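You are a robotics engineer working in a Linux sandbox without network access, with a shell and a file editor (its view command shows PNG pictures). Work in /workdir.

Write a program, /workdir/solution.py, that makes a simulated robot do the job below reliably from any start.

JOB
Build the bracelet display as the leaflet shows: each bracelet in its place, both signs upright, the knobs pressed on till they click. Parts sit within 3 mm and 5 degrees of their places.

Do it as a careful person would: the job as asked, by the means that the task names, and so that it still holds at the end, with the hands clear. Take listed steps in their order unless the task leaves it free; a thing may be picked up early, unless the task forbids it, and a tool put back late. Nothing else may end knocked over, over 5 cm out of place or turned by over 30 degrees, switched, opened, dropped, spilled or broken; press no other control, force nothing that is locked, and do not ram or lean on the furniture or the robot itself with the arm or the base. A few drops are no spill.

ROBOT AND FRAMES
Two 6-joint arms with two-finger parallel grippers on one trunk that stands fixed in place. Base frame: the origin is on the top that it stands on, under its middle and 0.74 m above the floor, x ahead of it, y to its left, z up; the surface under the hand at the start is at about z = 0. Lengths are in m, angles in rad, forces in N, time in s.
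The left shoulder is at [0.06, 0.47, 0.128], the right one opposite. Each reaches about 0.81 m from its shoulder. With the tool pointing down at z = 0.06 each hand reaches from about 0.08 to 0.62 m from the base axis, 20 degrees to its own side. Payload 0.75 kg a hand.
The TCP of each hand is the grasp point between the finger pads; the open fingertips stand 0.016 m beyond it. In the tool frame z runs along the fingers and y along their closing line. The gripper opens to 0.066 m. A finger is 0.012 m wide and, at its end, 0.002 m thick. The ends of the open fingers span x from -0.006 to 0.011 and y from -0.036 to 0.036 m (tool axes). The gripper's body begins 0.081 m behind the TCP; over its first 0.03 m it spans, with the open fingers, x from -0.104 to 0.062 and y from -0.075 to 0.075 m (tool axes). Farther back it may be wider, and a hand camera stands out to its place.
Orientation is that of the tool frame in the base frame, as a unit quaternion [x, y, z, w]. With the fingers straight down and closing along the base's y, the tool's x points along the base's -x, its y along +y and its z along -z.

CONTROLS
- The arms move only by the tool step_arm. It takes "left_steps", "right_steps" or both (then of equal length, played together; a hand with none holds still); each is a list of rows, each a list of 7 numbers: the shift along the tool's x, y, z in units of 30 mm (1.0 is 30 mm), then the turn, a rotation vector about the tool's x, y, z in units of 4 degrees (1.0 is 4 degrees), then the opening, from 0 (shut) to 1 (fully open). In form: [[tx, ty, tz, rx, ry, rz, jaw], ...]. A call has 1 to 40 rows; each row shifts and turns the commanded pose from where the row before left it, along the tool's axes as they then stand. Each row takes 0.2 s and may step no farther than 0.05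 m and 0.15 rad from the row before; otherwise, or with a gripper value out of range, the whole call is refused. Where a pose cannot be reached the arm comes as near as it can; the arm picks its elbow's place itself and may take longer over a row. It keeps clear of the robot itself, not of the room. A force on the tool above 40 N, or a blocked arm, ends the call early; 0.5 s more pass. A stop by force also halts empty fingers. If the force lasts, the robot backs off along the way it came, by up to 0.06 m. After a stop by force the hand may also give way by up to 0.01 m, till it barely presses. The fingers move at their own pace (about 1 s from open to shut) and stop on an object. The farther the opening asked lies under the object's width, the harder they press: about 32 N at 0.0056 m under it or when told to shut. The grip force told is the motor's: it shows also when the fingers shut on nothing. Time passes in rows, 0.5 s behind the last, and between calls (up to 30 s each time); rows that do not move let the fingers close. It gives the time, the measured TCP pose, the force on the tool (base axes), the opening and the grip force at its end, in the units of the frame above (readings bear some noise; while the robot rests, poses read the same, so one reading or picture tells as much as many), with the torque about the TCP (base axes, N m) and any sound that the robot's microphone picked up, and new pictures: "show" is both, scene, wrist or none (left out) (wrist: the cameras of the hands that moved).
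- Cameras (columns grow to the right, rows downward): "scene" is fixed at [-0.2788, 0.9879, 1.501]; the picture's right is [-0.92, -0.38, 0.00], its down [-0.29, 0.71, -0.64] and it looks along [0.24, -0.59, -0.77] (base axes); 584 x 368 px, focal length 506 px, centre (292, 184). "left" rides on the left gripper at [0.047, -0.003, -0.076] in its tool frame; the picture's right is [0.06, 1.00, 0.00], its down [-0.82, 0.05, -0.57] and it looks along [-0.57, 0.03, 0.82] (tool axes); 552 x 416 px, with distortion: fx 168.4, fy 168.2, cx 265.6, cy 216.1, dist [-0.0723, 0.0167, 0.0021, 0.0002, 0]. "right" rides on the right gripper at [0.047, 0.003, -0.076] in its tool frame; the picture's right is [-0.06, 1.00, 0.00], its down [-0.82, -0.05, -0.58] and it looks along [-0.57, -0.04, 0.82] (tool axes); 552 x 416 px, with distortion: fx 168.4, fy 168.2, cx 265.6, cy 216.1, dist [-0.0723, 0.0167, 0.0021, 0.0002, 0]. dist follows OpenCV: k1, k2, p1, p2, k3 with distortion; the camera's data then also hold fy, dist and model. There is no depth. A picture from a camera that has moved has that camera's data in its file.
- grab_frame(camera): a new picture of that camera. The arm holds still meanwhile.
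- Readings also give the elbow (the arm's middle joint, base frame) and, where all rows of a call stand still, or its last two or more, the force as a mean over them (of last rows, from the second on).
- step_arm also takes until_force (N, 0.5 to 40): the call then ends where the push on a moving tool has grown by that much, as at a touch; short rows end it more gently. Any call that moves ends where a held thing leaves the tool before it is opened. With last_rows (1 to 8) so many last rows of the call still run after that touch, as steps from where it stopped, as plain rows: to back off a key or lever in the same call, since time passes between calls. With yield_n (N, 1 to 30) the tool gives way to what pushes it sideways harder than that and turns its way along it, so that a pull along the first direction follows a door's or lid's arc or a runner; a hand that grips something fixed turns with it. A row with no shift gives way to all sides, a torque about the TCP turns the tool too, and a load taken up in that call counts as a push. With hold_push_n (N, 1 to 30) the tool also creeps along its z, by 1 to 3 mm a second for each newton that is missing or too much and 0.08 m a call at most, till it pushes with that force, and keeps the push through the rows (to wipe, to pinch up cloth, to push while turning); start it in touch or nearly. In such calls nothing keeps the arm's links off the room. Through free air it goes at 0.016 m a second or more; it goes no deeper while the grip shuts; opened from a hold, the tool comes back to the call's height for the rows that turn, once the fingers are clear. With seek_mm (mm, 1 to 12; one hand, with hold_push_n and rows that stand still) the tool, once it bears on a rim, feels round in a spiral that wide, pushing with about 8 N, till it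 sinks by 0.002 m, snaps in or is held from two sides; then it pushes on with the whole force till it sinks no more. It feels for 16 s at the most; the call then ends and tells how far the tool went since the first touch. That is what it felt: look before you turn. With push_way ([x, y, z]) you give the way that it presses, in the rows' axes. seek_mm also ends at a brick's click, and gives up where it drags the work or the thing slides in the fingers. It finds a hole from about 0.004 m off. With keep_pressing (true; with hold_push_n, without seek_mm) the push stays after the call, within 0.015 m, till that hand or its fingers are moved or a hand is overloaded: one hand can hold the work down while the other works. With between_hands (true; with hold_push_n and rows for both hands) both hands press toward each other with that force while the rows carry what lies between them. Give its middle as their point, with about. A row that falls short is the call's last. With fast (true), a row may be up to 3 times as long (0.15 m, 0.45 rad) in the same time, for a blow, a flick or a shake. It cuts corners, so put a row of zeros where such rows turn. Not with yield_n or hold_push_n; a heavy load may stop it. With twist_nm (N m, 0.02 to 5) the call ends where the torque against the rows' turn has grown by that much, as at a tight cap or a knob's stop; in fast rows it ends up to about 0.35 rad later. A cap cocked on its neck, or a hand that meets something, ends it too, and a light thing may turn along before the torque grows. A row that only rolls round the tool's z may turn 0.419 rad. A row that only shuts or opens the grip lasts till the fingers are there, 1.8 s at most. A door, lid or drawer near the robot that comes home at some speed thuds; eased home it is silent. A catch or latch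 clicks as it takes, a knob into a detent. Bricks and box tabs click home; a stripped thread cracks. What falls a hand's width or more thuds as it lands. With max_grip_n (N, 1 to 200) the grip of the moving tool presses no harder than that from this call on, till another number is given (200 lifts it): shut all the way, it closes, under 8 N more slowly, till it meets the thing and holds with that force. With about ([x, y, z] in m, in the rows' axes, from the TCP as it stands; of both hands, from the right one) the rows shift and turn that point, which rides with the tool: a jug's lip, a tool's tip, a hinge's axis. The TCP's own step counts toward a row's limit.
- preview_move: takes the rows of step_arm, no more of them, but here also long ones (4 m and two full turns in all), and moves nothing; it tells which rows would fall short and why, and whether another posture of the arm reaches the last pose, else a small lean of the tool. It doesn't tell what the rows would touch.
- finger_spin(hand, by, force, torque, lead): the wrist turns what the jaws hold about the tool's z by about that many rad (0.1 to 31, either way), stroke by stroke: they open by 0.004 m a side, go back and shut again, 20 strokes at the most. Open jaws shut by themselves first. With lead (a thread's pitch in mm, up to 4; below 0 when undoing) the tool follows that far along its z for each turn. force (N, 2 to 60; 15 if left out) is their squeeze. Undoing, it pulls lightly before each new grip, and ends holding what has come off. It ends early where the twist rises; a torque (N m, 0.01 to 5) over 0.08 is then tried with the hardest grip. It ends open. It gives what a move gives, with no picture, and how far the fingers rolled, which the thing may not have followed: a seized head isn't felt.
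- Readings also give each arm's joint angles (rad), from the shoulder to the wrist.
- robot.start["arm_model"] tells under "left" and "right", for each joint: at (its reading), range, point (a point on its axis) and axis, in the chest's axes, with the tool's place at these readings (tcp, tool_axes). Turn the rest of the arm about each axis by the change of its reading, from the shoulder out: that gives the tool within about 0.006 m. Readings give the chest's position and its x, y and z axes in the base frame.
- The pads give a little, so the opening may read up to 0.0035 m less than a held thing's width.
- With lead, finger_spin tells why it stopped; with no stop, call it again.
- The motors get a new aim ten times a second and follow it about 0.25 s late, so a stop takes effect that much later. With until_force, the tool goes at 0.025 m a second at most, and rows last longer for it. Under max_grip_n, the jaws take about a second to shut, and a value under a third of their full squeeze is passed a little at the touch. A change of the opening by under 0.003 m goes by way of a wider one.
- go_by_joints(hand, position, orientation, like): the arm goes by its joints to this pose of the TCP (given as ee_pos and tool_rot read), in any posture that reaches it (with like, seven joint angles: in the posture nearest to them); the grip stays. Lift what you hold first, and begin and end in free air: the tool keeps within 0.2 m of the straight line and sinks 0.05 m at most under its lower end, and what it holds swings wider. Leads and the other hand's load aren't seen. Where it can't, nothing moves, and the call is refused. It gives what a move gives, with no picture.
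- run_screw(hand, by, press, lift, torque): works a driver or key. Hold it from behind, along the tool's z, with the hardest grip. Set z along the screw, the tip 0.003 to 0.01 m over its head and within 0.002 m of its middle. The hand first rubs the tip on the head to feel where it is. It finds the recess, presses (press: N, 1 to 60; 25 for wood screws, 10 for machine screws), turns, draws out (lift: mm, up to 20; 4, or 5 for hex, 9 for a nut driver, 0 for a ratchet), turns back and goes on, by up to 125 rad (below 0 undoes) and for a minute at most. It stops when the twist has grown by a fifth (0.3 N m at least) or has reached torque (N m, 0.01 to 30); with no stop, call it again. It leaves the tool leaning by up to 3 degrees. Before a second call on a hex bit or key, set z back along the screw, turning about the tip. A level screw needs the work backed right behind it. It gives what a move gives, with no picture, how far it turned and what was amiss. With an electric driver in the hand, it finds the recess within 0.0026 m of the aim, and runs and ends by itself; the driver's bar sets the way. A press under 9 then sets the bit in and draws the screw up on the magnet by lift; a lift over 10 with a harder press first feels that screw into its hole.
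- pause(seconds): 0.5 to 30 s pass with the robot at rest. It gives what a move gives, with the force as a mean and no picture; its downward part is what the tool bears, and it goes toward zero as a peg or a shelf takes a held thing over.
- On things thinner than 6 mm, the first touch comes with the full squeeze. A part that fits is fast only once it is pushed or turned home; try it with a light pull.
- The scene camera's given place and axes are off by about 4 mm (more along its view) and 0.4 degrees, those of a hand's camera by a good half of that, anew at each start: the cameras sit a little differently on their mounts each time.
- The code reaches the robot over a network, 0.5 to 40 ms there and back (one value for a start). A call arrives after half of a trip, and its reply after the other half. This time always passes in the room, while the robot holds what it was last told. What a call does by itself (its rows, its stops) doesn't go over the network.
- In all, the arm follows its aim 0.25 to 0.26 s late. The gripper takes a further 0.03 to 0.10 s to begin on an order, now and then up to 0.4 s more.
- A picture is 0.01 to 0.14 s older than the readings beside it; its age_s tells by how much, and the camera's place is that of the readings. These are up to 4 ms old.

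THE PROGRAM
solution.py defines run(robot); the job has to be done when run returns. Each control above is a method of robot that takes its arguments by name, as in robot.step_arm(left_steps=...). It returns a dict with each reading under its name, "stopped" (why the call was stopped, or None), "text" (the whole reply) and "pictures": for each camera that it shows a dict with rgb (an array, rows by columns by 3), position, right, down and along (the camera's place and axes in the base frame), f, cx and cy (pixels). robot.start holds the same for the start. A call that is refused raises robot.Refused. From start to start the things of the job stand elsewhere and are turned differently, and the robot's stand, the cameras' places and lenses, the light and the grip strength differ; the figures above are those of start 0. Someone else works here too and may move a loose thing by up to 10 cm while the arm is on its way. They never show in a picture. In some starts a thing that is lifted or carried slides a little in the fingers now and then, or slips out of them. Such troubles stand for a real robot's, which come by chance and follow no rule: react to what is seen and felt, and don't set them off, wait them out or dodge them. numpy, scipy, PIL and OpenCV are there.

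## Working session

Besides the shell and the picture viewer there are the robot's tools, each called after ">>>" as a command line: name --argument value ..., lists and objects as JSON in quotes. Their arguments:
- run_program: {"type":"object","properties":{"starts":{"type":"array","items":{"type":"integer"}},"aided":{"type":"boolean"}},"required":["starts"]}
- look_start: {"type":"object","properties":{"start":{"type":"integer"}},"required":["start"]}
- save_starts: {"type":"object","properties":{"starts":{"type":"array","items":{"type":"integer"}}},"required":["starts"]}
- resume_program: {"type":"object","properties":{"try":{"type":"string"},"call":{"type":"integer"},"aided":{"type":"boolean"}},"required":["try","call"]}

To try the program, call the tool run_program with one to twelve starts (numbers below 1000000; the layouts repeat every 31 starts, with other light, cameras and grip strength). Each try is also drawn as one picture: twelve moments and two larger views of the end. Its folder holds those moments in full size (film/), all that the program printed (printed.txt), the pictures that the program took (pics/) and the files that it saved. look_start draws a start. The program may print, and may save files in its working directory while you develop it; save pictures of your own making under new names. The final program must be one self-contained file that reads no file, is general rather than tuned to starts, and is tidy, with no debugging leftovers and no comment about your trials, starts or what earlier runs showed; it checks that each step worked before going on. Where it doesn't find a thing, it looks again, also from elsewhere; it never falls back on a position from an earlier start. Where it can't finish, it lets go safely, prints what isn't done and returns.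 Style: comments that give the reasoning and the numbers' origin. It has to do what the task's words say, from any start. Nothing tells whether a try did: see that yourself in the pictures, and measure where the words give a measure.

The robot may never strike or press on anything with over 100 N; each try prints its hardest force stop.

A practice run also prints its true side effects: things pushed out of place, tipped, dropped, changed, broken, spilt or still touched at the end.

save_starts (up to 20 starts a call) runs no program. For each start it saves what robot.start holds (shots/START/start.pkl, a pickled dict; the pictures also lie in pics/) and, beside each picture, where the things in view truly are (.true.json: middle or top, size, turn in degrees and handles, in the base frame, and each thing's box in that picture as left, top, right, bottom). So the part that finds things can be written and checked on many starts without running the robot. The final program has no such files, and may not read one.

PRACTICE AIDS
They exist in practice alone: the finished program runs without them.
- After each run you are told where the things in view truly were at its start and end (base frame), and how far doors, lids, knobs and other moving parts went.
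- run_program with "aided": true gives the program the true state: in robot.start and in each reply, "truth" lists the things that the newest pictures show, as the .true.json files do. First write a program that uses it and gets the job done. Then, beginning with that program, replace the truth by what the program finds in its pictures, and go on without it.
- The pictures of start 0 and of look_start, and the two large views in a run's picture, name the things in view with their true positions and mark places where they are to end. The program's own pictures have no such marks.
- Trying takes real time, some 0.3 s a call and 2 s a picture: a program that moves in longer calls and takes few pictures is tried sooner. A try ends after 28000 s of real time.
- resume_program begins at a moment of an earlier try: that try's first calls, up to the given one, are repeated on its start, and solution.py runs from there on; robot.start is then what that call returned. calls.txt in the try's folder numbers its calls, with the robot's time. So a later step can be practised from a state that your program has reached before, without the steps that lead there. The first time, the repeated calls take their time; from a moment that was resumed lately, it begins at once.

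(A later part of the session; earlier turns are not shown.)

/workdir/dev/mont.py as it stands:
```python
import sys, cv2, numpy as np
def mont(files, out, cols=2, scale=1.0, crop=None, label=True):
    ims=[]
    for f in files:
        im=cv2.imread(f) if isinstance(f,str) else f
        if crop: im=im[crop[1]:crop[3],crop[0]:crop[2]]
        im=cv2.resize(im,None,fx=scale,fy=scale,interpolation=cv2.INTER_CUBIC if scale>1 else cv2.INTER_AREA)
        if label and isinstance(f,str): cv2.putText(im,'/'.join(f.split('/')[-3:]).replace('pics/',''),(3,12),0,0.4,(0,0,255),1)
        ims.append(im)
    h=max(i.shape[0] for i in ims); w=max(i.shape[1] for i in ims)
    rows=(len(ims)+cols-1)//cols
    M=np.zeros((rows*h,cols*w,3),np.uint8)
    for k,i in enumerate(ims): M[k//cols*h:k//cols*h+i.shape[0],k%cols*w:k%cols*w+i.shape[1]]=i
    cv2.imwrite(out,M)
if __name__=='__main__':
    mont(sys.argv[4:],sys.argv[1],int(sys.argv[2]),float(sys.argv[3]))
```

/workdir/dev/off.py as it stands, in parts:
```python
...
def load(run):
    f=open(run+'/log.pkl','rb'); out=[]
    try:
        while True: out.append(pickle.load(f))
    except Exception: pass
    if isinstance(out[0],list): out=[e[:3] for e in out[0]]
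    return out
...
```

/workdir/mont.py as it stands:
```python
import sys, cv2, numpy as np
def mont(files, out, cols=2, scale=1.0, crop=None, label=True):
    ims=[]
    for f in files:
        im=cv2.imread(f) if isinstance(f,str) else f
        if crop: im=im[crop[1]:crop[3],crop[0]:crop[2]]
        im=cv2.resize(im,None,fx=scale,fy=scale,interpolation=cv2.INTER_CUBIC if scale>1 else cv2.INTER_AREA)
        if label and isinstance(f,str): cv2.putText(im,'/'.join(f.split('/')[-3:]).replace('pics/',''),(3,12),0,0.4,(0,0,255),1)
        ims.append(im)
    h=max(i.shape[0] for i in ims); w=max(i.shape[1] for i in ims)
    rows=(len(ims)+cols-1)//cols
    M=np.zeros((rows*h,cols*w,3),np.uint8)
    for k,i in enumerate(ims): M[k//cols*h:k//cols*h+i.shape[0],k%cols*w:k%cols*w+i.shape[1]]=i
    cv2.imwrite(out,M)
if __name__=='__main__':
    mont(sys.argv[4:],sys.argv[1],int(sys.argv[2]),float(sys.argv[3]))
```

```bash
cd /workdir && cat src/50_world.py src/60_eyes.py
```

```text
# ------------------------------------------------------------------ keeping clear

class World:
    """The things that have been found, the clutter that is left over, and ways for the arms between them."""

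    MARGIN = 25 * MM      # a hand under way strays from its path by up to half of this
    TRUNK = [Solid(0, 50, radius=55), Solid(0, 100, radius=35), Solid(0, 900, radius=25, x=-5)]
    FOOT = [Solid(0, 30, radius=105), Solid(0, 160, radius=50)]      # of an arm

    def __init__(self, arms):
        self.arms, self.things, self.clutter = arms, [], None

    def known(self, *but):
        return [thing for thing in self.things if thing.pose is not None and thing not in but]

    def carve(self, views):
        """Clutter is the space up to 6 cm high which no picture shows to be bare table or a known thing."""
        table = grid(*WORK_AREA, 0.01).reshape(-1, 3)
        points = np.vstack([table + z * UP for z in np.arange(0.005, 0.06, 0.01)])
        free, seen = np.zeros((2, len(points)), bool)
        for view in views:
            pixels = view.project(points)
            shown = view.shows(pixels)
            strange = cv2.erode(np.uint8(TABLE.map(view) < 0.3) & (view.covered(self.known()) == 0), np.ones((3, 3), np.uint8))
            free |= shown & (view.read(strange, pixels) == 0)
            seen |= shown
        standing = np.logical_and.accumulate((seen & ~free).reshape(-1, len(table))).ravel()
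        self.clutter = cKDTree(np.vstack([points[standing], [0, 0, -1]]))

    def gaps(self, arm, joints, opening, load=None, but=(), at_work=False):
        """For each posture, the distance that the arm keeps from each obstacle; the last is the table.

        At work the fingers move slowly and are meant to come close, so their distances count up to fourfold.
        """
        hand, forearm, upper = arm.balls(joints, opening, load)
        both = np.concatenate([hand, forearm], -2)
        low, high = both[..., :2].reshape(-1, 2).min(0), both[..., :2].reshape(-1, 2).max(0)

        weights = np.ones(both.shape[-2])
        if at_work:
            weights[:12] = [4, 3, 2.5, 2, 2, 1.5] * 2

        def to_solids(solids, pose, balls=both):
            return np.min([((solid.distance(pose, balls[..., :3]) - balls[..., 3]) * weights[:balls.shape[-2]]).min(-1) for solid in solids], 0)

        def to_balls(others, balls):
            return (np.linalg.norm(balls[..., None, :3] - others[..., None, :, :3], axis=-1) - balls[..., None, 3] - others[..., None, :, 3]).min((-1, -2))

        def doubtful(gap):
            """What is only surmised is avoided, but bars the way only from 4 cm deep on."""
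            return 5 * MM + np.where(gap > 0, gap, gap / 8)

        # The robot keeps these balls off a point of the arm's foot: there preview_move begins to refuse.
        guard = moved(arm.tool(joints), np.array([(0, side * (opening / MM / 2 + 4), -38, 151) for side in (-1, 1)] + [(-11, 0, -108, 182)]) * MM)
        gaps = [to_solids(self.TRUNK, np.eye(4)), to_solids(self.FOOT, shift(*arm.shoulder[:2]), hand), to_balls(upper[..., 1:, :], hand),
                to_balls(np.array([[*arm.shoulder[:2], 35 * MM, 0]]), guard)]
        if not at_work:      # before an arm sets to work, the other one makes way
            other, = (a for a in self.arms if a is not arm)
            gaps.append(to_balls(np.vstack(other.balls(other.joints, other.opening))[::3], both[..., ::2, :]) - 0.04)
        for thing in self.known(*but):
            if isinstance(thing, Leaflet):      # other cards may stand in a row with it
                wall = -apply(inverse(thing.pose @ turn(1, Leaflet.LEAN)), both[..., :3])[..., 0] - both[..., 3]
                gaps += [to_solids(thing.solids, thing.pose), doubtful(np.maximum(wall.clip(-0.01), both[..., 2] - 0.3).min(-1))]
            elif np.linalg.norm(thing.pose[:2, 3] - thing.pose[:2, 3].clip(low, high)) < 0.2:
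                gaps.append(to_solids(thing.solids, thing.pose))
        if self.clutter is not None:
            distances = self.clutter.query(hand[..., :3], distance_upper_bound=0.08)[0].clip(0, 1) - hand[..., 3] - 5 * MM
            gaps.append(doubtful(np.maximum(distances, distances * weights[:hand.shape[-2]]).min(-1)))
        return np.stack(gaps + [(hand[..., 2] - hand[..., 3]).min(-1)], -1)

    def cost(self, arm, poses, opening, but=()):
        """How ill each tool pose suits the arm: 0 with room all round, infinite out of reach or in a collision."""
        joints, room = arm.solve(poses)
        cost = np.full(room.shape, np.inf)
        if (room > 0).any():
            gaps = self.gaps(arm, joints[room > 0], opening, None, but, True)
            crowding = (np.maximum(1 - gaps[:, :-1] / self.MARGIN, 0) ** 2).sum(-1)
            cost[room > 0] = np.where(gaps.min(-1) > 0, 4 * crowding + np.maximum(1 - room[room > 0] / 0.3, 0) ** 2, np.inf)
        return cost

    def route(self, arm, goal, load=None, but=()):
        """Joint angles to pass through: straight if that is clear, else with both ends raised, and drawn in if need be."""
        def raised(joints, height, inwards):
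            tool = arm.tool(joints)
            for back in np.arange(inwards, 0.2, 0.02):
                found, room = arm.solve(shift(*(height * UP - back * unit(tool[:3, 3] - arm.shoulder) * [1, 1, 0])) @ tool)
                if room > -0.05 and np.abs(found - joints).max() < 1.5:
                    return found
            return joints

        best, best_lack = None, np.inf
        ways = [(0, 0)] + [(height, inwards) for inwards in (0, 0.06, 0.12) for height in (0.04, 0.08, 0.13, 0.19)]
        for height, inwards in ways:
            corners = [arm.joints] + [raised(end, height, inwards) for end in (arm.joints, goal) if height] + [goal]
            path = np.vstack([np.linspace(a, b, int(np.abs(b - a) @ [25, 25, 20, 10, 10, 6]) + 2) for a, b in zip(corners, corners[1:])])
            gaps = self.gaps(arm, path, arm.opening, load, but)
            # Near its ends the way may be as narrow as they are.
            tips = arm.tool(path)[:, :3, 3]
            wanted = np.minimum(*(gaps[end] + 0.3 * np.linalg.norm(tips - tips[end], axis=1)[:, None] for end in (0, -1)))
            lack = (np.minimum(wanted, self.MARGIN) - gaps).max()
            if lack < best_lack - 1 * MM:
                best, best_lack = corners[1:], lack
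            if lack < 3 * MM:
                break
        if best_lack > 18 * MM:
            raise Interrupted("no clear way")
        return best

    def free_spots(self, thing, count=10):
        """Places on the table with room for the thing, above all those between the arms."""
        spots = grid((0.1, -0.36), (0.5, 0.22), 0.02).reshape(-1, 3) + 8 * MM * UP
        fixed = [(solid, shift(*arm.shoulder[:2])) for arm in self.arms for solid in self.FOOT] + [(self.TRUNK[0], np.eye(4))]
        solids = fixed + [(solid, other.pose) for other in self.known(thing) for solid in other.solids]
        room = np.min([solid.distance(pose, spots) for solid, pose in solids] + [self.clutter.query(spots)[0]], 0)
        room -= np.linalg.norm(np.vstack(thing.hull())[:, :2], axis=1).max()
        merit = np.where(room > 10 * MM, np.minimum(room, 0.05) - 0.15 * np.abs(spots[:, 1]), -np.inf)
        for _ in range(count):
            if merit.max() > -np.inf:
                spot = spots[merit.argmax()]
                merit[np.linalg.norm(spots - spot, axis=1) < 0.07] = -np.inf
                yield spot[:2]


# ------------------------------------------------------------------ choosing arm and grasp

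class Move:
    """One carry: the arm takes the part with this grip, at this yaw and lean, and sets it down at the goal."""

    def __init__(self, cost, arm, grip, index, goal, final):
        self.cost, self.arm, self.grip, self.index, self.goal, self.final = cost, arm, grip, index, goal, final

    @property
    def grasp(self):
        return self.grip.grasps[self.index]


def plan(world, part, goal):
    """The next move towards the goal. If no arm can well make it in one, the part is first put down where the rest is easy."""
    hands = list(itertools.product(world.arms, part.grips))

    def costs(pose, rise=None):
        return {(arm, grip): sum(weight * world.cost(arm, shift(z=share * (rise or part.rise(grip))) @ pose @ grip.grasps, grip.opening, [part])
                                 for share, weight in ((0, 1), (0.5, 0.3), (1, 0.3))) for arm, grip in hands}

    def carry(hand, take, put, turn_steps):
        """The cheapest grasp where the part is turned by so many steps of YAWS: its cost and its index."""
        total = take + np.roll(put, -turn_steps, 0) + hand[1].dislike
        return total.min(), np.unravel_index(total.argmin(), total.shape)

    takes, puts = costs(part.pose), costs(goal, part.depth + 20 * MM)
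    for hand, index in part.failed:
        takes[hand][index] += 3
    moves = [Move(cost, *hand, index, goal @ turn(2, YAWS[k]), True)
             for hand in hands for k in part.turns for cost, index in [carry(hand, takes[hand], puts[hand], k)]]
    if part.stands and min(move.cost for move in moves) > min(map(np.min, takes.values())) + min(map(np.min, puts.values())) + 3:
        for spot in world.free_spots(part):
            there = costs(flat(*spot))
            for k in range(len(YAWS)):
                rest = min(carry(hand, np.roll(there[hand], -k, 0), puts[hand], j)[0] for hand in hands for j in part.turns)
                moves += [Move(cost + rest + 2.5, *hand, index, flat(*spot, YAWS[k]), False)
                          for hand in hands for cost, index in [carry(hand, takes[hand], there[hand], k)]]
    move = min(moves, key=lambda move: move.cost)
    if move.cost == np.inf:
        raise Interrupted("no grasp is in reach and clear")
    return move


# ------------------------------------------------------------------ finding the things

class Eyes:
    """Looks with the hand cameras, and keeps the world up to date."""

    SURVEY = [(0.34, 0), (0.17, 0), (0.47, 12)]      # x and lean of the hand, 0.24 m up: together they show the arm's half of the table

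    def __init__(self, robot):
        self.robot = robot
        self.arms = [Arm(robot, "right"), Arm(robot, "left")]
        self.world, self.calibration = World(self.arms), Calibration(self.arms)
        self.base, self.holder, self.parts = Base("base"), Holder("sign holder"), parts_in_order()
        self.world.things = [self.base, Leaflet("leaflet"), self.holder] + self.parts
        self.views = []

    def travel(self, arm, pose, part=None, held=None):
        """Through free air to the pose; the other arm makes way first."""
        joints, room = arm.solve(pose)
        if room < -0.05:
            raise Interrupted("a pose is out of reach")
        load = None if part is None else moved(held, np.vstack([solid.balls() for solid in part.solids]))
        arm.anchor()
        arm.follow(self.world.route(arm, joints, load, [part]), still=1)
        arm.parked = False

    def clear_way(self, arm):
        for other in self.arms:
            if other is not arm and not other.parked:
                self.travel(other, hand_pose([0.26, 0.45 * np.sign(other.shoulder[1]), 0.26]))
                other.parked = True

    def vantage(self, arm, point, bearing, lean, spin, distances):
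        """The best pose near this one from which the camera looks at the point. The bearing counts from the shoulder's."""
        bearing += np.arctan2(*(point - arm.shoulder)[1::-1])
        off, distance = (a.ravel() for a in np.meshgrid([0, 10, -10, 20, -20], distances))
        poses = (flat(*point[:2], bearing, point[2]) @ turn(1, np.pi - lean - off * DEG) @ turn(2, spin)
                 @ shift(-40 * MM, 0, 76 * MM - distance))      # the camera sits 76 mm behind the TCP, and 47 mm aside
        costs = self.world.cost(arm, poses, arm.opening) + np.abs(off) / 40 + 10 * distance
        costs[apply(poses, TIP)[:, 2] < 0.115] = np.inf      # above the tallest loose part, wherever that is
        return poses[costs.argmin()] if costs.min() < 5.5 else None

    def find(self, thing, views, low=WORK_AREA[0], high=WORK_AREA[1]):
        """Search the pictures for a thing on the table."""
        others = self.world.known(thing)
        places = search(views, thing.paint, thing.stencils, thing.yaws, low, high, others)
        found = []
        for score, place in places:
            near = [view for view in views if view.shows(view.project(place[:3, 3] + 0.01 * UP))]
            near = sorted(near, key=lambda view: np.linalg.norm(view.pose[:3, 3] - place[:3, 3]))[:3]
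            if near and score > max(0.3, 0.7 * places[0][0]):
                found += [(support + 0.3 * score, pose) for guess in thing.guesses(place)
                          for pose, support in [thing.measure(near, guess, others, 12 * MM)] if support > thing.enough]
        thing.pose = max(found, key=lambda item: item[0])[1] if found else None
        if thing is self.holder and found:
            for sign in self.parts[-2:]:
                if sign.pose is None:
                    sign.pose = thing.pose @ Holder.SLOTS[sign.name]
        return bool(found)

    def calibrate(self, arm, view):
        """Use this picture of the base to calibrate the arm."""
        guesses = [self.base.pose]
        if not any(entry[0] is arm and entry[1] is not None for entry in self.calibration.evidence):
            guesses = [guess for _, place in search([view], WALNUT, Base.stencils, Base.yaws, *WORK_AREA, count=2)
                       for guess in self.base.guesses(place)]
        fit = max((Fit(Base.faces, guess, [view], [0.03] * 3 + [0.1] * 3, 16) for guess in guesses), key=lambda fit: fit.support)
        say('cal', arm.side, '%.2f' % fit.support, fit.shown)
        if fit.support < 0.7:
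            return False
        if not self.calibration.places:
            self.calibration.places.append(np.r_[fit.pose[:2, 3], heading(fit.pose)])
        self.calibration.see_base(view, fit)
        self.base.pose = self.calibration.base()
        return True

    def survey(self, arm, aside=0.0):
        self.clear_way(arm)
        arm.grip(FULL_OPENING)
        for x, lean in self.SURVEY:
            self.travel(arm, hand_pose([x, (-0.29 if arm.side == "right" else 0.16) + aside, 0.24], 0, lean * DEG))
            self.views.append(arm.look())
            yield self.views[-1]

    def begin(self):
        for arm in self.arms:
            self.calibration.see_fingers(View(self.robot.start["pictures"][arm.side], arm))
        for arm in self.arms:
            seen = False
            for view in self.survey(arm):
                seen = seen or self.calibrate(arm, view)
            leaflet = self.world.things[1]
            if leaflet.pose is None:
                for view in self.views:
                    view.update()
                self.find(leaflet, self.views)
            side = np.sign(arm.shoulder[1])
            for bearing, lean, spin in ((30, 30, -70), (0, 20, 0), (-30, 30, 70), (0, 10, 140 * side), (0, 45, 0)):
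                pose = self.vantage(arm, self.base.pose[:3, 3] + 0.02 * UP, bearing * DEG, lean * DEG, spin * DEG, [0.22, 0.25, 0.28, 0.31])
                if pose is not None:
                    self.travel(arm, pose)
                    self.calibrate(arm, arm.look())
        for view in self.views:
            view.update()
        for thing in sorted(self.world.things[1:], key=lambda thing: isinstance(thing, (Bracelet, Knob))):
            if not isinstance(thing, Sign):
                self.find(thing, self.views)
        self.world.carve(self.views)
```

```bash
cd /workdir && cat src/70_job.py dev/main.py dev/logtail.py dev/guard.py dev/off.py dev/t22.py dev/lay.py
```

```text
# ------------------------------------------------------------------ the job

class Job(Eyes):

    def close_look(self, part, move):
        """Measure the part from above the grasp. False if it isn't as the plan took it to be."""
        arm, grip = move.arm, move.grip
        hover = shift(z=part.rise(grip)) @ part.pose @ move.grasp
        views = []
        if isinstance(part, Bracelet):      # its knot shows best from straight above
            poses = [self.vantage(arm, part.pose[:3, 3], 0, 0, spin, [0.22, 0.25])
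                     for spin in [wrap(heading(hover @ turn(1, np.pi)) - np.arctan2(*(part.pose[:3, 3] - arm.shoulder)[1::-1])) * -1, 0]]
            for pose in poses:
                if pose is not None:
                    self.travel(arm, pose)
                    views.append(arm.look())
                    break
        for aside in [45 * MM, 0] if isinstance(part, Bar) else [70 * MM, 0] if isinstance(part, Sign) else [0]:      # a second angle shows how the bar is rolled
            pose = max((hover @ shift(0, side * aside, -aside / 2) for side in (-1, 1)), key=lambda pose: -self.world.cost(arm, pose[None], grip.opening)[0])
            self.travel(arm, pose)
            views.append(arm.look())
        pose, support = part.measure(views, part.pose, [other for other in self.world.known(part) if other is not self.holder], 12 * MM)
        change = difference(pose, part.pose)
        say(' look', part.name, '%.2f' % support, change * 1e3, getattr(part, 'knot_shown', ''))
        dev('look', part, pose, views[-1])
        if support < part.enough:
            part.pose = None
            return False
        part.pose = pose
        return np.linalg.norm(change[:3]) < 15 * MM and np.linalg.norm(change[3:]) < 12 * DEG

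    def pick(self, part, move):
        arm, grip = move.arm, move.grip
        tool = part.pose @ move.grasp
        rise = part.rise(grip)
        if isinstance(part, Bracelet):      # the open fingers barely pass it: they go down behind it and then slide round it
            back = shift(*(-22 * MM * unit(np.cross(tool[:3, 1], UP))))
            arm.follow(arm.line(shift(z=rise - 20 * MM) @ back @ tool))
            arm.follow(arm.line(back @ tool, 8 * MM))
            e = arm.settle(back @ tool)
            arm.follow(arm.line(tool, 4 * MM))
        else:
            e = arm.settle(shift(z=rise - 20 * MM) @ tool)
            arm.follow(arm.line(tool, 8 * MM))
        e2 = arm.settle(tool)
        held = inverse(arm.tool()) @ part.pose
        arm.grip(0)
        w = arm.opening
        arm.follow(arm.line(shift(z=rise) @ tool, 8 * MM))
        say(' pick', e * 1e3, e2 * 1e3, 'w %.1f %.1f' % (w * 1e3, arm.opening * 1e3))
        if abs(arm.opening - grip.width) > 5 * MM or arm.opening < 1 * MM:
            raise Interrupted("the grip is not as wide as the part")
        held[1, 3] = 0
        return held

    def see_held(self, part, held, view):
        found, support = part.measure_held(view, held)
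        say(' held %.2f' % support, difference(found, held) * 1e3)
        dev('held', part, view.tool @ found, view)
        return found if support > 0.4 else held

    def see_base(self, view, others):
        pose, support = self.base.measure([view], self.base.pose, others, 8 * MM, [3 * MM, 3 * MM, 0.3 * MM, 0.002, 0.002, 0.02])
        say(' base %.2f' % support, difference(pose, self.base.pose) * 1e3)
        dev('base', self.base, pose, view)
        if support > 0.5:
            self.base.pose = flat(*pose[:2, 3], heading(pose))
            for part in self.parts:
                if part.mounted:
                    part.pose = self.base.pose @ part.place

    def put(self, part, move, held):
        arm, grip = move.arm, move.grip
        depth = part.depth if move.final else 0
        place = inverse(self.base.pose) @ move.goal
        self.travel(arm, shift(z=depth + 20 * MM) @ move.goal @ inverse(held), part, held)
        view = arm.look()
        held = self.see_held(part, held, view)
        part.pose = view.tool @ held
        if move.final:
            self.see_base(view, self.world.known(self.base))
        goal = self.base.pose @ place if move.final else move.goal
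        tool, point = goal @ inverse(held), held[:3, 3]

        def error():
            return (apply(arm.tool(), point) - goal[:3, 3]) * 1e3
        trials(self, part, arm, goal, held, depth)
        e = arm.settle(shift(z=depth + 4 * MM) @ tool, point, 0.7 * MM)
        say(' above', e * 1e3)
        if depth:
            arm.follow(arm.line(shift(z=depth - 7 * MM) @ tool, 3 * MM))
            say(' entered', error() - [0, 0, depth * 1e3 - 7])
        if isinstance(part, Bracelet):
            arm.follow(arm.line(shift(z=3 * MM) @ tool, 8 * MM))
            say(' near', error())
            arm.settle(shift(z=3 * MM) @ tool, point)
        arm.follow(arm.line(shift(z=-1 * MM) @ tool, 5 * MM))
        say(' down', error(), arm.reply.get('heard', ''))
        if isinstance(part, Knob) and move.final:
            for z in (4, 7, 10, 13, 16):
                arm.follow(arm.line(shift(z=-z * MM) @ tool, 5 * MM))
                say(' press', z, error(), arm.reply.get('heard', ''))
                if 'heard' in arm.reply:
                    break
            arm.follow(arm.line(tool, 5 * MM))
        arm.grip(grip.opening)
        part.pose, part.mounted = goal, move.final
        if move.final:
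            part.place = place
        back = np.eye(4)
        if isinstance(part, Bracelet):
            back = shift(*(-15 * MM * unit(np.cross(tool[:3, 1], UP))))
            arm.follow(arm.line(shift(z=5 * MM) @ back @ tool, 5 * MM))
        arm.follow(arm.line(shift(z=max(part.rise(grip), depth + 10 * MM)) @ back @ tool, 10 * MM), still=1)
        view = arm.look()
        pose, support = part.measure([view], goal, (), 5 * MM)
        say(' after %.2f' % support, difference(pose, goal) * 1e3)
        dev('after', part, pose, view)
        if not move.final and support > part.enough:
            part.pose = pose

    def mount(self, part):
        for attempt in range(5):
            if part.pose is None:
                say('lost', part.name)
                return
            move = plan(self.world, part, self.base.pose @ part.place)
            say(part.name, move.arm.side, 'yaw %.0f lean %.0f' % (YAWS[move.index[0]] / DEG, LEANS[move.index[1]] / DEG), 'cost %.1f' % move.cost, move.final)
            self.clear_way(move.arm)
            move.arm.grip(move.grip.opening)
            if self.close_look(part, move):
                self.put(part, move, self.pick(part, move))
            if part.mounted:
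                return

    def share_out(self):
        """Of two parts that are alike, the one farther left goes to the place farther left."""
        for a, b in itertools.combinations(self.parts, 2):
            if a.name == b.name and a.pose is not None and b.pose is not None:
                if (a.pose[1, 3] > b.pose[1, 3]) != ((self.base.pose @ a.place)[1, 3] > (self.base.pose @ b.place)[1, 3]):
                    a.pose, b.pose = b.pose, a.pose


def run(robot):
    job = Job(robot)
    job.begin()
    job.share_out()
    for part in job.parts:
        job.mount(part)

# dev harness: checkpoints, truth comparison, overlays
RESUME = None
STOP = 99
SKIP = ()
import os
_st = {}
def dev(what, thing, pose, view):
    rb = _st['rb']; k = _st['k'] = _st.get('k', 0) + 1
    im = cv2.resize(view.rgb[..., ::-1].copy(), None, fx=2, fy=2, interpolation=cv2.INTER_CUBIC)
    for pieces, _ in thing.faces:
        for p in view.outline(pieces, pose, view.hidden)[1]: cv2.circle(im, tuple(np.rint((p * 2 + .5) * 16).astype(int)), 12, (0, 255, 0), -1, cv2.LINE_AA, 4)
    cv2.imwrite('o%03d_%s_%s.jpg' % (k, what, thing.name.split()[0]), im)
    rb.note('dev', what=what, thing=thing.name, pose=pose, k=k, base=_st['job'].base.pose, offsets=view.arm.offsets, mount=view.arm.mount)
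    t = rb.truth
    b = [x for x in t if x['name'] == 'display base']
    if b: _st['b'] = b[0]
    ts = [x for x in t if x['name'] == thing.name]
    if ts and 'b' in _st and what != 'base':
        b = _st['b']; M = _st['job'].base.pose @ inverse(flat(b['centre'][0], b['centre'][1], (b['yaw'] + 90) * DEG))
        h = np.vstack(thing.hull()); c = apply(pose, (h.min(0) + h.max(0)) / 2)
        x = min(ts, key=lambda x: np.linalg.norm(apply(M, np.array(x['centre'])) - c))
        say('    truth-mine', (apply(M, np.array(x['centre'])) - c) * 1e3, 'yaw %.0f' % (wrap(heading(M) + x['yaw'] * DEG - heading(pose)) / DEG), 'tilt', x['tilt'], 'z', x['foot_top_z'])
def checkpoint(job, rb, n):
    keep = job.robot; job.robot = None
    for a in job.arms: a.robot = None; a.reply = None
    ev = job.calibration.evidence; job.calibration.evidence = []
    import sys, types
    with open('ck%02d.pkl' % n, 'wb') as f:
        p = _pickle.Pickler(f); names = {id(v): k for k, v in globals().items() if isinstance(v, type) and v.__module__ == __name__}
        p.persistent_id = lambda o: names.get(id(o)); p.dump(job)
    job.robot = keep; job.calibration.evidence = ev
    for a in job.arms: a.robot = keep
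    say('CHECKPOINT', n, 'call', rb.n + _st.get('n0', 0), 't', rb.t, 'cpu %.0f' % _time.process_time())
def run(robot):
    rb = _st['rb'] = Logged(robot); first = 0
    if RESUME:
        path, first, _st['n0'] = RESUME
        u = _pickle.Unpickler(open('%s/ck%02d.pkl' % (path, first), 'rb')); u.persistent_load = lambda k: globals()[k]; job = u.load(); job.robot = rb
        for a in job.arms: a.robot = rb; a.take(robot.start)
        fresh = parts_in_order()
        for p, q in zip(job.parts, fresh):
            if not p.mounted: p.__dict__.update({k: v for k, v in q.__dict__.items() if k != 'pose'})
            else: p.place[2, 3] = q.place[2, 3]
        for t in job.world.things: t.__dict__.pop('knot_shown', 0)
        _st['job'] = job
    else:
        job = _st['job'] = Job(rb); job.begin(); job.share_out()
        say([(t.name.split()[0], None if t.pose is None else (t.pose[:2, 3] * 1e3).round().tolist()) for t in job.world.things])
    for n, part in list(enumerate(job.parts))[first:STOP]:
        if n in SKIP: continue
        checkpoint(job, rb, n)
        job.mount(part)
        if part.pose is None:
            v = job.arms[0].look(); job.find(part, [v]); job.mount(part)
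    checkpoint(job, rb, min(STOP, 13))
def trials(job, part, arm, goal, held, depth):
    point = held[:3, 3]
    offs = {'top': [(0, 0), (1.5, 0), (0, 1.5), (-1.5, -1), (0, -2.5), (2.5, 0)], 'header': [(0, 0), (1.5, 0), (-1.5, 0), (3, 0), (-3, 0), (0, 2), (0, -3)],
            'price': [(1.5, 0), (-2.5, 0), (0, 2), (0, -3)], 'brass': [(2, 0), (0, 3), (-4, 0)]}[part.name.split()[0]]
    low = {'top': 5, 'brass': 3}.get(part.name.split()[0], 0) * MM
    for k, (x, y) in enumerate(offs):
        g = goal @ shift(x * MM, y * MM); tool = g @ inverse(held)
        def err(): return apply(inverse(goal), apply(arm.tool(), point)) * 1e3
        arm.settle(shift(z=depth + 4 * MM) @ tool, point, 0.7 * MM); s = ' TRY %s above %s' % ((x, y), err())
        arm.follow(arm.line(shift(z=low) @ tool, 3 * MM)); s += ' down %s' % err()
        if err()[2] > low * 1e3 + 2:
            if k % 2 == 0:
                for r in (1.5, 2.5, 3.5):
                    a = np.arange(1, 9) * np.pi / 4
                    arm.follow(arm.solve(shift(z=low) @ g @ flat(r * MM * np.cos(a), r * MM * np.sin(a), 0 * a) @ inverse(held))[0]); s += ' wig %s' % err()
                    if err()[2] < low * 1e3 + 2: break
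            else:
                way = (arm.tool()[:3, :3].T @ -UP).tolist(); t0 = arm.reply['t']
                arm.take(arm.robot.step_arm(**{arm.side + '_steps': [[0.] * 7] * 3}, hold_push_n=6, seek_mm=4, push_way=way)); arm.lose_command()
                s += ' seek %s %.0fs %s' % (err(), arm.reply['t'] - t0, [l for l in arm.reply['text'].split('\n') if not l.startswith(('t:', 'left', 'right_', 'chest'))])
        arm.follow(arm.line(shift(z=depth + 15 * MM) @ tool, 5 * MM)); arm.anchor()
        say(s)
    view = arm.look(); job.see_held(part, held, view); job.see_base(view, job.world.known(job.base))


import pickle as _pickle, time as _time
class Logged:
    """dev only: records every call (without pixels; they are in pics/)"""
    def __init__(s, robot):
        s.r = robot; s.start = robot.start; s.Refused = robot.Refused; s.f = open('log.pkl', 'wb'); s.n = 0; s.truth = []; s.put('start', {}, robot.start)
    def put(s, n, k, r):
        s.t = r.get('t'); t = r.get('truth'); s.truth = (t['things'] if isinstance(t, dict) else t) if t else s.truth
        r = dict(r); r['pictures'] = {c: dict(p, rgb=cv2.imencode('.png', p['rgb'])[1]) for c, p in r.get('pictures', {}).items()}
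        _pickle.dump((n, k, r), s.f); s.f.flush()
    def note(s, name, **k): _pickle.dump(('note', name, k), s.f)
    def __getattr__(s, n):
        def f(**k):
            try: r = getattr(s.r, n)(**k)
            except s.Refused as e:
                _pickle.dump(('refused', k, str(e)), s.f); raise
            s.n += 1; s.put(n, k, r); return r
        return f
_out = open('out.txt', 'w', buffering=1)
def say(*a): print(*a, file=_out)
np.set_printoptions(linewidth=200, suppress=True, precision=1)

_run = run
def run(robot):
    import traceback
    try: _run(robot)
    except Exception as e:
        say(traceback.format_exc()); print('EXC', repr(e)[:100])
import sys,pickle,json,glob,time; sys.path.insert(0,'/workdir/dev'); sys.path.insert(0,'/workdir')
from prog import *
from mont import mont
np.set_printoptions(linewidth=200,suppress=True,precision=2)
class Fake:
    def __init__(s,start): s.start=start
def load(run):
    f=open(run+'/log.pkl','rb'); out=[]
    try:
        while True: out.append(pickle.load(f))
    except Exception: pass
    if isinstance(out[0],list): out=[e[:3] for e in out[0]]
    return out
def pic(p):
    return p if p['rgb'].ndim==3 else dict(p,rgb=cv2.imdecode(p['rgb'],1))
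def draw(v,items,scale=2,crop=None):
    im=cv2.resize(v.rgb[...,::-1].copy(),None,fx=scale,fy=scale,interpolation=cv2.INTER_CUBIC); allp=[]
    for faces,pose in items:
        for pieces,paint in faces:
            P,px,n=v.outline(pieces,pose,v.hidden); allp.append(px)
            for p in px: cv2.circle(im,tuple(np.rint(((p+.5)*scale-.5)*16).astype(int)),12,(0,255,0),-1,cv2.LINE_AA,4)
    if crop:
        allp=np.vstack(allp); c=(allp.min(0)+allp.max(0))/2 if len(allp) else np.array([276,150])
        im=cv2.getRectSubPix(im,(int(crop[0]*scale),int(crop[1]*scale)),tuple(map(float,c*scale)))
    return im
def replay(run):
    """views of an e2 run with calibration redone; cached"""
    import os
    log=load(run); rb=Fake(log[0][2]); arms={s:Arm(rb,s) for s in('right','left')}; C=Calibration(list(arms.values())); V=[]; truth={}
    for e in log:
        if e[0]=='note':
            if e[1]=='view': V[-1].tag=e[2]['tag']
            continue
        n,k,r=e; t=r.get('truth',[]) if isinstance(r,dict) else []; t=t['things'] if isinstance(t,dict) else t
        for x in t: truth[(x['name'],round(x['centre'][0],2),round(x['centre'][1],2))]=x
        if 'right_joint angles' in r:
            for A in arms.values(): A.take(r)
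        for side,p in r['pictures'].items():
            if side!='scene':
                A=arms[side]; V.append(View(pic(p),A)); V[-1].tag='start'
    truth=list(truth.values()); b=[t for t in truth if t['name']=='display base'][0]
    if os.path.exists(run+'/cal.pkl'): cal=pickle.load(open(run+'/cal.pkl','rb'))
    else:
        for v in V[:2]: C.see_fingers(v)
        for v in V:
            if v.tag=='base' or (v.tag=='survey' and not any(s[0] is v.arm and s[1] is not None for s in C.evidence)):
                v.update()
                if v.tag=='survey':
                    sc,pose=search([v],WALNUT,Base.stencils,np.arange(0,180,6)*DEG,(.15,-.3),(.55,.15),(),1)[0]
                    f=max([Fit(Base.faces,pose@turn(2,a),[v],[.03]*3+[.1]*3,16) for a in(0,np.pi)],key=lambda f:f.support)
                    if not C.places: C.places.append(np.r_[f.pose[:2,3],heading(f.pose)])
                else: f=Fit(Base.faces,C.base(),[v],[.02]*3+[.06]*3,16)
                if f.support>.6: C.see_base(v,f)
        cal=(C.places,{s:(a.offsets,a.mount) for s,a in arms.items()}); pickle.dump(cal,open(run+'/cal.pkl','wb'))
    for s,a in arms.items(): a.offsets,a.mount=cal[1][s]
    for v in V: v.update()
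    return V,truth,flat(*cal[0][-1])
RUNS=['runs/010_start7']+sorted(r for r in glob.glob('runs/011_*') if not r.endswith('12'))
def tpose(t,z=None):
    return flat(t['centre'][0],t['centre'][1],t['yaw']*DEG,t['foot_top_z'][0] if z is None else z)
def target(v,truth):
    ts=[t for t in truth if t['name']==v.tag]
    return min(ts,key=lambda t:np.linalg.norm(v.project(np.array(t['centre']))-[265,110]))
def crop(v,p,w,h,scale):
    c=v.project(np.array(p)); im=cv2.getRectSubPix(v.rgb[...,::-1].copy(),(w,h),tuple(map(float,c)))
    return cv2.resize(im,None,fx=scale,fy=scale,interpolation=cv2.INTER_CUBIC)
def mine(T,B):
    """truth -> my frame through the base; returns function(t,z)->pose"""
    b=[t for t in T if t['name']=='display base'][0]; M=B@inverse(flat(b['centre'][0],b['centre'][1],(b['yaw']+90)*DEG))
    return lambda t,z=None: M@tpose(t,z)
def rectify(v,pose,u,w,cell):
    """picture on the plane z=0 of pose; columns x in u, rows y in w (mm)"""
    g=grid((u[0]*MM,w[0]*MM),(u[1]*MM,w[1]*MM),cell*MM); px=v.project(apply(pose,g))
    im=sample(v.rgb[...,::-1].copy(),px,cv2.INTER_CUBIC); im[~v.shows(px)]=(255,0,255); return im
from off import *
import prog; prog.say=print
ims=[]
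for r in RUNS[3:6]:
    V,T,B=replay(r); S=[v for v in V if v.tag=='survey']; t0=time.time()
    e=Eyes(Fake(load(r)[0][2])); e.arms[:]=[S[0].arm,S[-1].arm]; e.base.pose=B
    for a in e.arms: a.joints=a.solve(hand_pose([0.26,0.45*np.sign(a.shoulder[1]),0.26]))[0]
    for th in sorted(e.world.things[1:],key=lambda t:isinstance(t,(Bracelet,Knob))):
        if not isinstance(th,Sign): e.find(th,S)
    e.world.carve(S); t1=time.time(); s=r[-7:]
    im=np.full((380,500,3),255,np.uint8); f=lambda p:np.int32(np.c_[(.4-p[:,1])*500,(.68-p[:,0])*500])
    for p,z in zip(f(e.world.clutter.data),e.world.clutter.data[:,2]): cv2.circle(im,tuple(map(int,p)),2,(int(255-z*4000),int(255-z*4000),255),-1)
    for th in e.world.known():
        for h in th.hull(): cv2.polylines(im,[cv2.convexHull(f(apply(th.pose,h)))],True,(0,0,0))
    for two in (e.parts[:2],e.parts[9:11]):
        if (two[0].pose[1,3]>two[1].pose[1,3])!=((B@two[0].place)[1,3]>(B@two[1].place)[1,3]): two[0].pose,two[1].pose=two[1].pose,two[0].pose
    for p in e.parts:
        s+=' | '+p.name[:4]
        try:
            for k in range(3):
                m=plan(e.world,p,B@p.place); s+=f' {m.arm.side[0]}{LEANS[m.index[1]]/DEG:.0f}:{m.cost:.1f}'; p.pose=m.goal
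                if m.final: break
                cv2.circle(im,tuple(map(int,f(m.goal[None,:3,3])[0])),5,(0,160,0),1)
        except Interrupted as x: s+=' '+str(x); p.pose=B@p.place
    print(s,f'{t1-t0:.0f}s {time.time()-t1:.0f}s'); ims.append(im)
mont(ims,'tmp/a.png',4,.8)
import json,glob,numpy as np
def layout(k):
    T={}
    for f in sorted(glob.glob(f'/workdir/shots/{k}/pics/*.true.json')):
        d=json.load(open(f)); d=d['things'] if isinstance(d,dict) else d
        for x in d: T[(x['name'],round(x['centre'][0],2),round(x['centre'][1],2))]=x
    return list(T.values())
if __name__=='__main__':
  for k in range(31):
    T=layout(k); g=lambda n:[t for t in T if t['name']==n]
    s=f'{k:2d} '
    for n in('display base','top bar','bar rest','sign holder'):
        for t in g(n): s+=f"{n.split()[-1][:4]} {t['centre'][0]*1e3:.0f},{t['centre'][1]*1e3:.0f} {t['yaw']:.0f}"+(f" t{t['tilt']} z{t['foot_top_z'][0]*1e3:.0f}-{t['foot_top_z'][1]*1e3:.0f}" if n=='top bar' else '')+' | '
    print(s,' '.join(f"R{t['centre'][0]*1e3:.0f},{t['centre'][1]*1e3:.0f}" for t in g('display roll')),' '.join(f"K{t['centre'][0]*1e3:.0f},{t['centre'][1]*1e3:.0f}" for t in g('brass knob')))
```

View /workdir/start0/pics/000_scene.png

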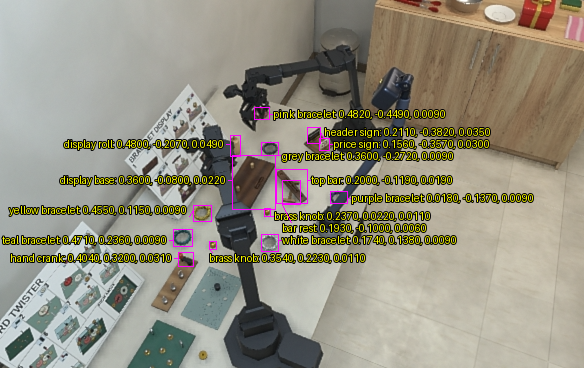

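```bash
cd /workdir && ls runs/018_start3 | head -30; ls runs/018_start3/film | head -20; tail -5 runs/018_start3/calls.txt; du -sh runs; df -h . | tail -1; python3 - <<'E'
import sys; sys.path.insert(0,'dev')
from off import *
log=load('runs/017_start3')
for e in log[::-1]:
    if e[0]=='grab_frame':
        t=e[2]['truth']; t=t['things'] if isinstance(t,dict) else t
        for x in t[:4]: print(x)
        break
for e in log:
    if e[0]=='step_arm' and 'heard' in e[2]: print(e[2]['text']); break
E
python3 dev/lay.py | cut -c1-150
```

```text
calls.txt
ck08.pkl
ck09.pkl
film
film.png
log.pkl
o001_look_top.jpg
o002_held_top.jpg
o003_base_base.jpg
o004_held_top.jpg
o005_base_base.jpg
o006_after_top.jpg
o007_look_brass.jpg
out.txt
pics
printed.txt
solution.py
00_167s.png
01_176s.png
02_186s.png
03_196s.png
04_206s.png
05_227s.png
06_240s.png
07_255s.png
08_269s.png
09_287s.png
10_303s.png
11_316s.png
199 309.9 s step_arm
200 310.6 s step_arm
201 311.8 s step_arm
202 313.5 s step_arm
203 315.8 s step_arm
828M	runs
/dev/vda        252G  3.8G   78G   5% /
{'name': 'display base', 'centre': [0.329, -0.088, 0.022], 'size': [0.23, 0.12, 0.044], 'yaw': -84.0, 'tilt': 0, 'foot_top_z': [0.0, 0.044]}
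{'name': 'display roll', 'centre': [0.336, -0.025, 0.071], 'size': [0.036, 0.036, 0.097], 'yaw': -112.0, 'tilt': 0, 'foot_top_z': [0.022, 0.119]}
{'name': 'display roll', 'centre': [0.35, -0.148, 0.071], 'size': [0.036, 0.036, 0.097], 'yaw': -96.0, 'tilt': 0, 'foot_top_z': [0.022, 0.119]}
{'name': 'purple bracelet', 'centre': [0.332, -0.434, 0.009], 'size': [0.07, 0.064, 0.018], 'yaw': -174.0, 'tilt': 0, 'foot_top_z': [0.0, 0.018]}
t: 220.1
left_ee_pos: [0.2526, 0.4618, 0.2607]
left_tool_rot: [-0.001, 0.999, 0.035, -0.006]
left_contact_force: [1.3, -0.2, 1.8]
left_ft_torque: [0.0, 0.05, 0.02]
left_grip_width: 0.0582
left_gripper_force: 0.0
left_joint angles: [0.113, -0.531, 0.0, 1.958, -0.07, 1.735, 0.103]
left_elbow: [-0.0413, 0.4798, 0.4164]
right_ee_pos: [0.3363, -0.033, 0.1317]
right_tool_rot: [0.747, 0.645, 0.115, -0.11]
right_contact_force: [2.6, 4.9, 10.8]
right_ft_torque: [-0.2, 0.17, 0.04]
right_grip_width: 0.0208
right_gripper_force: 33.1
right_joint angles: [0.946, 0.386, 0.0, 1.393, 0.182, 1.089, 2.599]
right_elbow: [0.1577, -0.3354, 0.3808]
right joints allow a turn about the tool's z of: [0.349, -5.585]
chest position: [0.0, -0.0002, 0.128]
chest axes: [[1.0, 0.0, 0.0001], [0.0, 1.0, 0.0], [-0.0001, 0.0, 1.0]]
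heard: snap
 0 base 360,-80 -90 | bar 200,-119 149 t8 z0-37 | rest 193,-100 -78 |  R280,149 R480,-207 K354,223 K237,22
 1 base 360,-80 -90 | bar 162,-35 94 t7 z0-40 | rest 196,-89 -66 |  R331,99 R395,-488 K522,170 K468,33
 2 base 360,-80 -90 | bar 151,-102 -17 t6 z0-37 | rest 184,-59 -69 |  R366,209 R475,-104 K305,245 K191,194
 3 base 329,-88 -84 | bar 153,-136 -169 t0 z12-31 | rest 164,-91 -92 |  R222,217 R396,-260 K100,24 K143,4
 4 base 360,-80 -90 | bar 474,-105 71 t0 z0-19 | rest 210,-80 -90 |  R449,222 R501,-410 K322,139 K134,28
 5 base 299,-80 -92 | bar 111,211 41 t0 z0-19 |  R491,248 R416,-113 K81,-10 K409,-45
 6 base 385,-48 -125 | bar 105,75 -98 t0 z0-19 |  R492,243 R412,-464 K449,143 K133,-47
 7 base 406,-85 -107 | bar 187,-8 -3 t33 z0-31 | rest 199,-74 -105 |  R496,262 R274,-476 K483,83 K126,164
 8 base 402,-116 -112 | bar 181,-56 -174 t17 z0-34 | rest 210,-80 -90 |  R357,200 R40,-311 K387,273 K127,134
 9 base 354,-78 -90 | bar 185,-119 158 t9 z0-35 | hold 232,-258 -101 |  R469,-35 R354,-290 K426,123 K414,243
10 base 393,-67 1 | bar 161,-102 -91 t0 z0-19 | hold 238,-301 -93 |  R467,248 R446,-357 K137,257 K256,179
11 base 360,-130 -90 | bar 210,-130 -90 t0 z12-31 | rest 210,-130 -90 |  R464,-139 R328,-320 K461,6 K268,-51
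12 base 378,-140 -175 | bar 120,81 -12 t0 z0-19 |  R73,-117 R197,-459 K336,71 K334,5
13 base 376,-83 -90 | bar 121,-108 -120 t0 z0-19 | rest 188,-153 -61 | hold 231,-386 -70 |  R156,245 R451,-396 K427,254 K276,217
14 base 336,-84 -94 | bar 195,-147 -91 t0 z12-31 | hold 312,-300 -114 |  R466,105 R460,-48 K124,-37 K405,92
15 base 336,-80 -86 | bar 172,7 100 t0 z12-31 | rest 196,-24 -77 |  R90,94 R481,-104 K380,196 K440,12
16 base 344,-94 -90 | bar 185,66 -148 t0 z0-19 | rest 210,-80 -90 |  R390,181 R476,-55 K328,175 K467,44
17 base 348,-82 -88 | bar 133,-103 47 t14 z0-38 | rest 173,-83 -103 | hold 320,-329 -58 |  R138,242 R474,-66 K477,99 K159,21
18 base 354,-79 -90 | bar 134,-88 -70 t0 z0-19 | rest 200,-86 -99 | hold 268,-360 -91 |  R417,234 R473,-80 K112,125 K239,49
19 base 369,-73 -86 | bar 119,-85 -68 t0 z0-19 | rest 210,-80 -90 | hold 301,-270 -81 |  R276,258 R481,-113 K388,176 K323,143
20 base 339,-79 -85 | bar 462,-58 -94 t0 z0-19 | rest 210,-80 -90 |  R341,241 R414,-428 K466,181 K130,-55
21 base 398,-89 -91 | bar 106,-98 -95 t0 z0-19 | rest 210,-80 -90 |  R329,85 R500,-312 K467,178 K188,241
22 base 372,-80 -89 | bar 257,-47 -75 t31 z0-31 | rest 230,-92 -76 | hold 173,-262 -99 |  R333,212 R238,-403 K484,-14 K231,240
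23 base 337,-79 -91 | bar 130,-93 -85 t0 z0-19 | rest 210,-80 -90 | hold 264,-358 -117 |  R145,225 R449,-99 K147,79 K215,150
24 base 315,-97 -90 | bar 120,-80 121 t7 z0-34 | rest 185,-82 -98 |  R479,41 R247,-416 K458,-49 K171,204
25 base 355,-105 -92 | bar 162,-28 -38 t7 z0-35 | rest 174,-22 -89 |  R389,236 R573,-402 K406,176 K309,265
26 base 342,-91 -91 | bar 125,-58 -127 t0 z0-19 | rest 167,-82 -116 |  R430,79 R197,-266 K244,158 K374,224
27 base 355,-27 85 | bar 129,-24 -44 t0 z0-19 | rest 224,-69 -71 |  R265,197 R237,-188 K494,-82 K474,79
28 base 334,-179 -93 | bar 133,-198 101 t0 z0-19 | rest 210,-180 -90 |  R295,154 R277,-496 K240,99 K233,-67
29 base 370,-80 -89 | bar 162,-33 -2 t3 z0-26 | hold 260,-360 -90 |  R220,206 R368,-479 K221,49 K60,56
30 base 376,-86 -99 | bar 219,-102 80 t0 z12-31 | rest 232,-141 -70 | hold 233,-312 -92 |  R433,259 R211,-426 K84,53 K358,106
```

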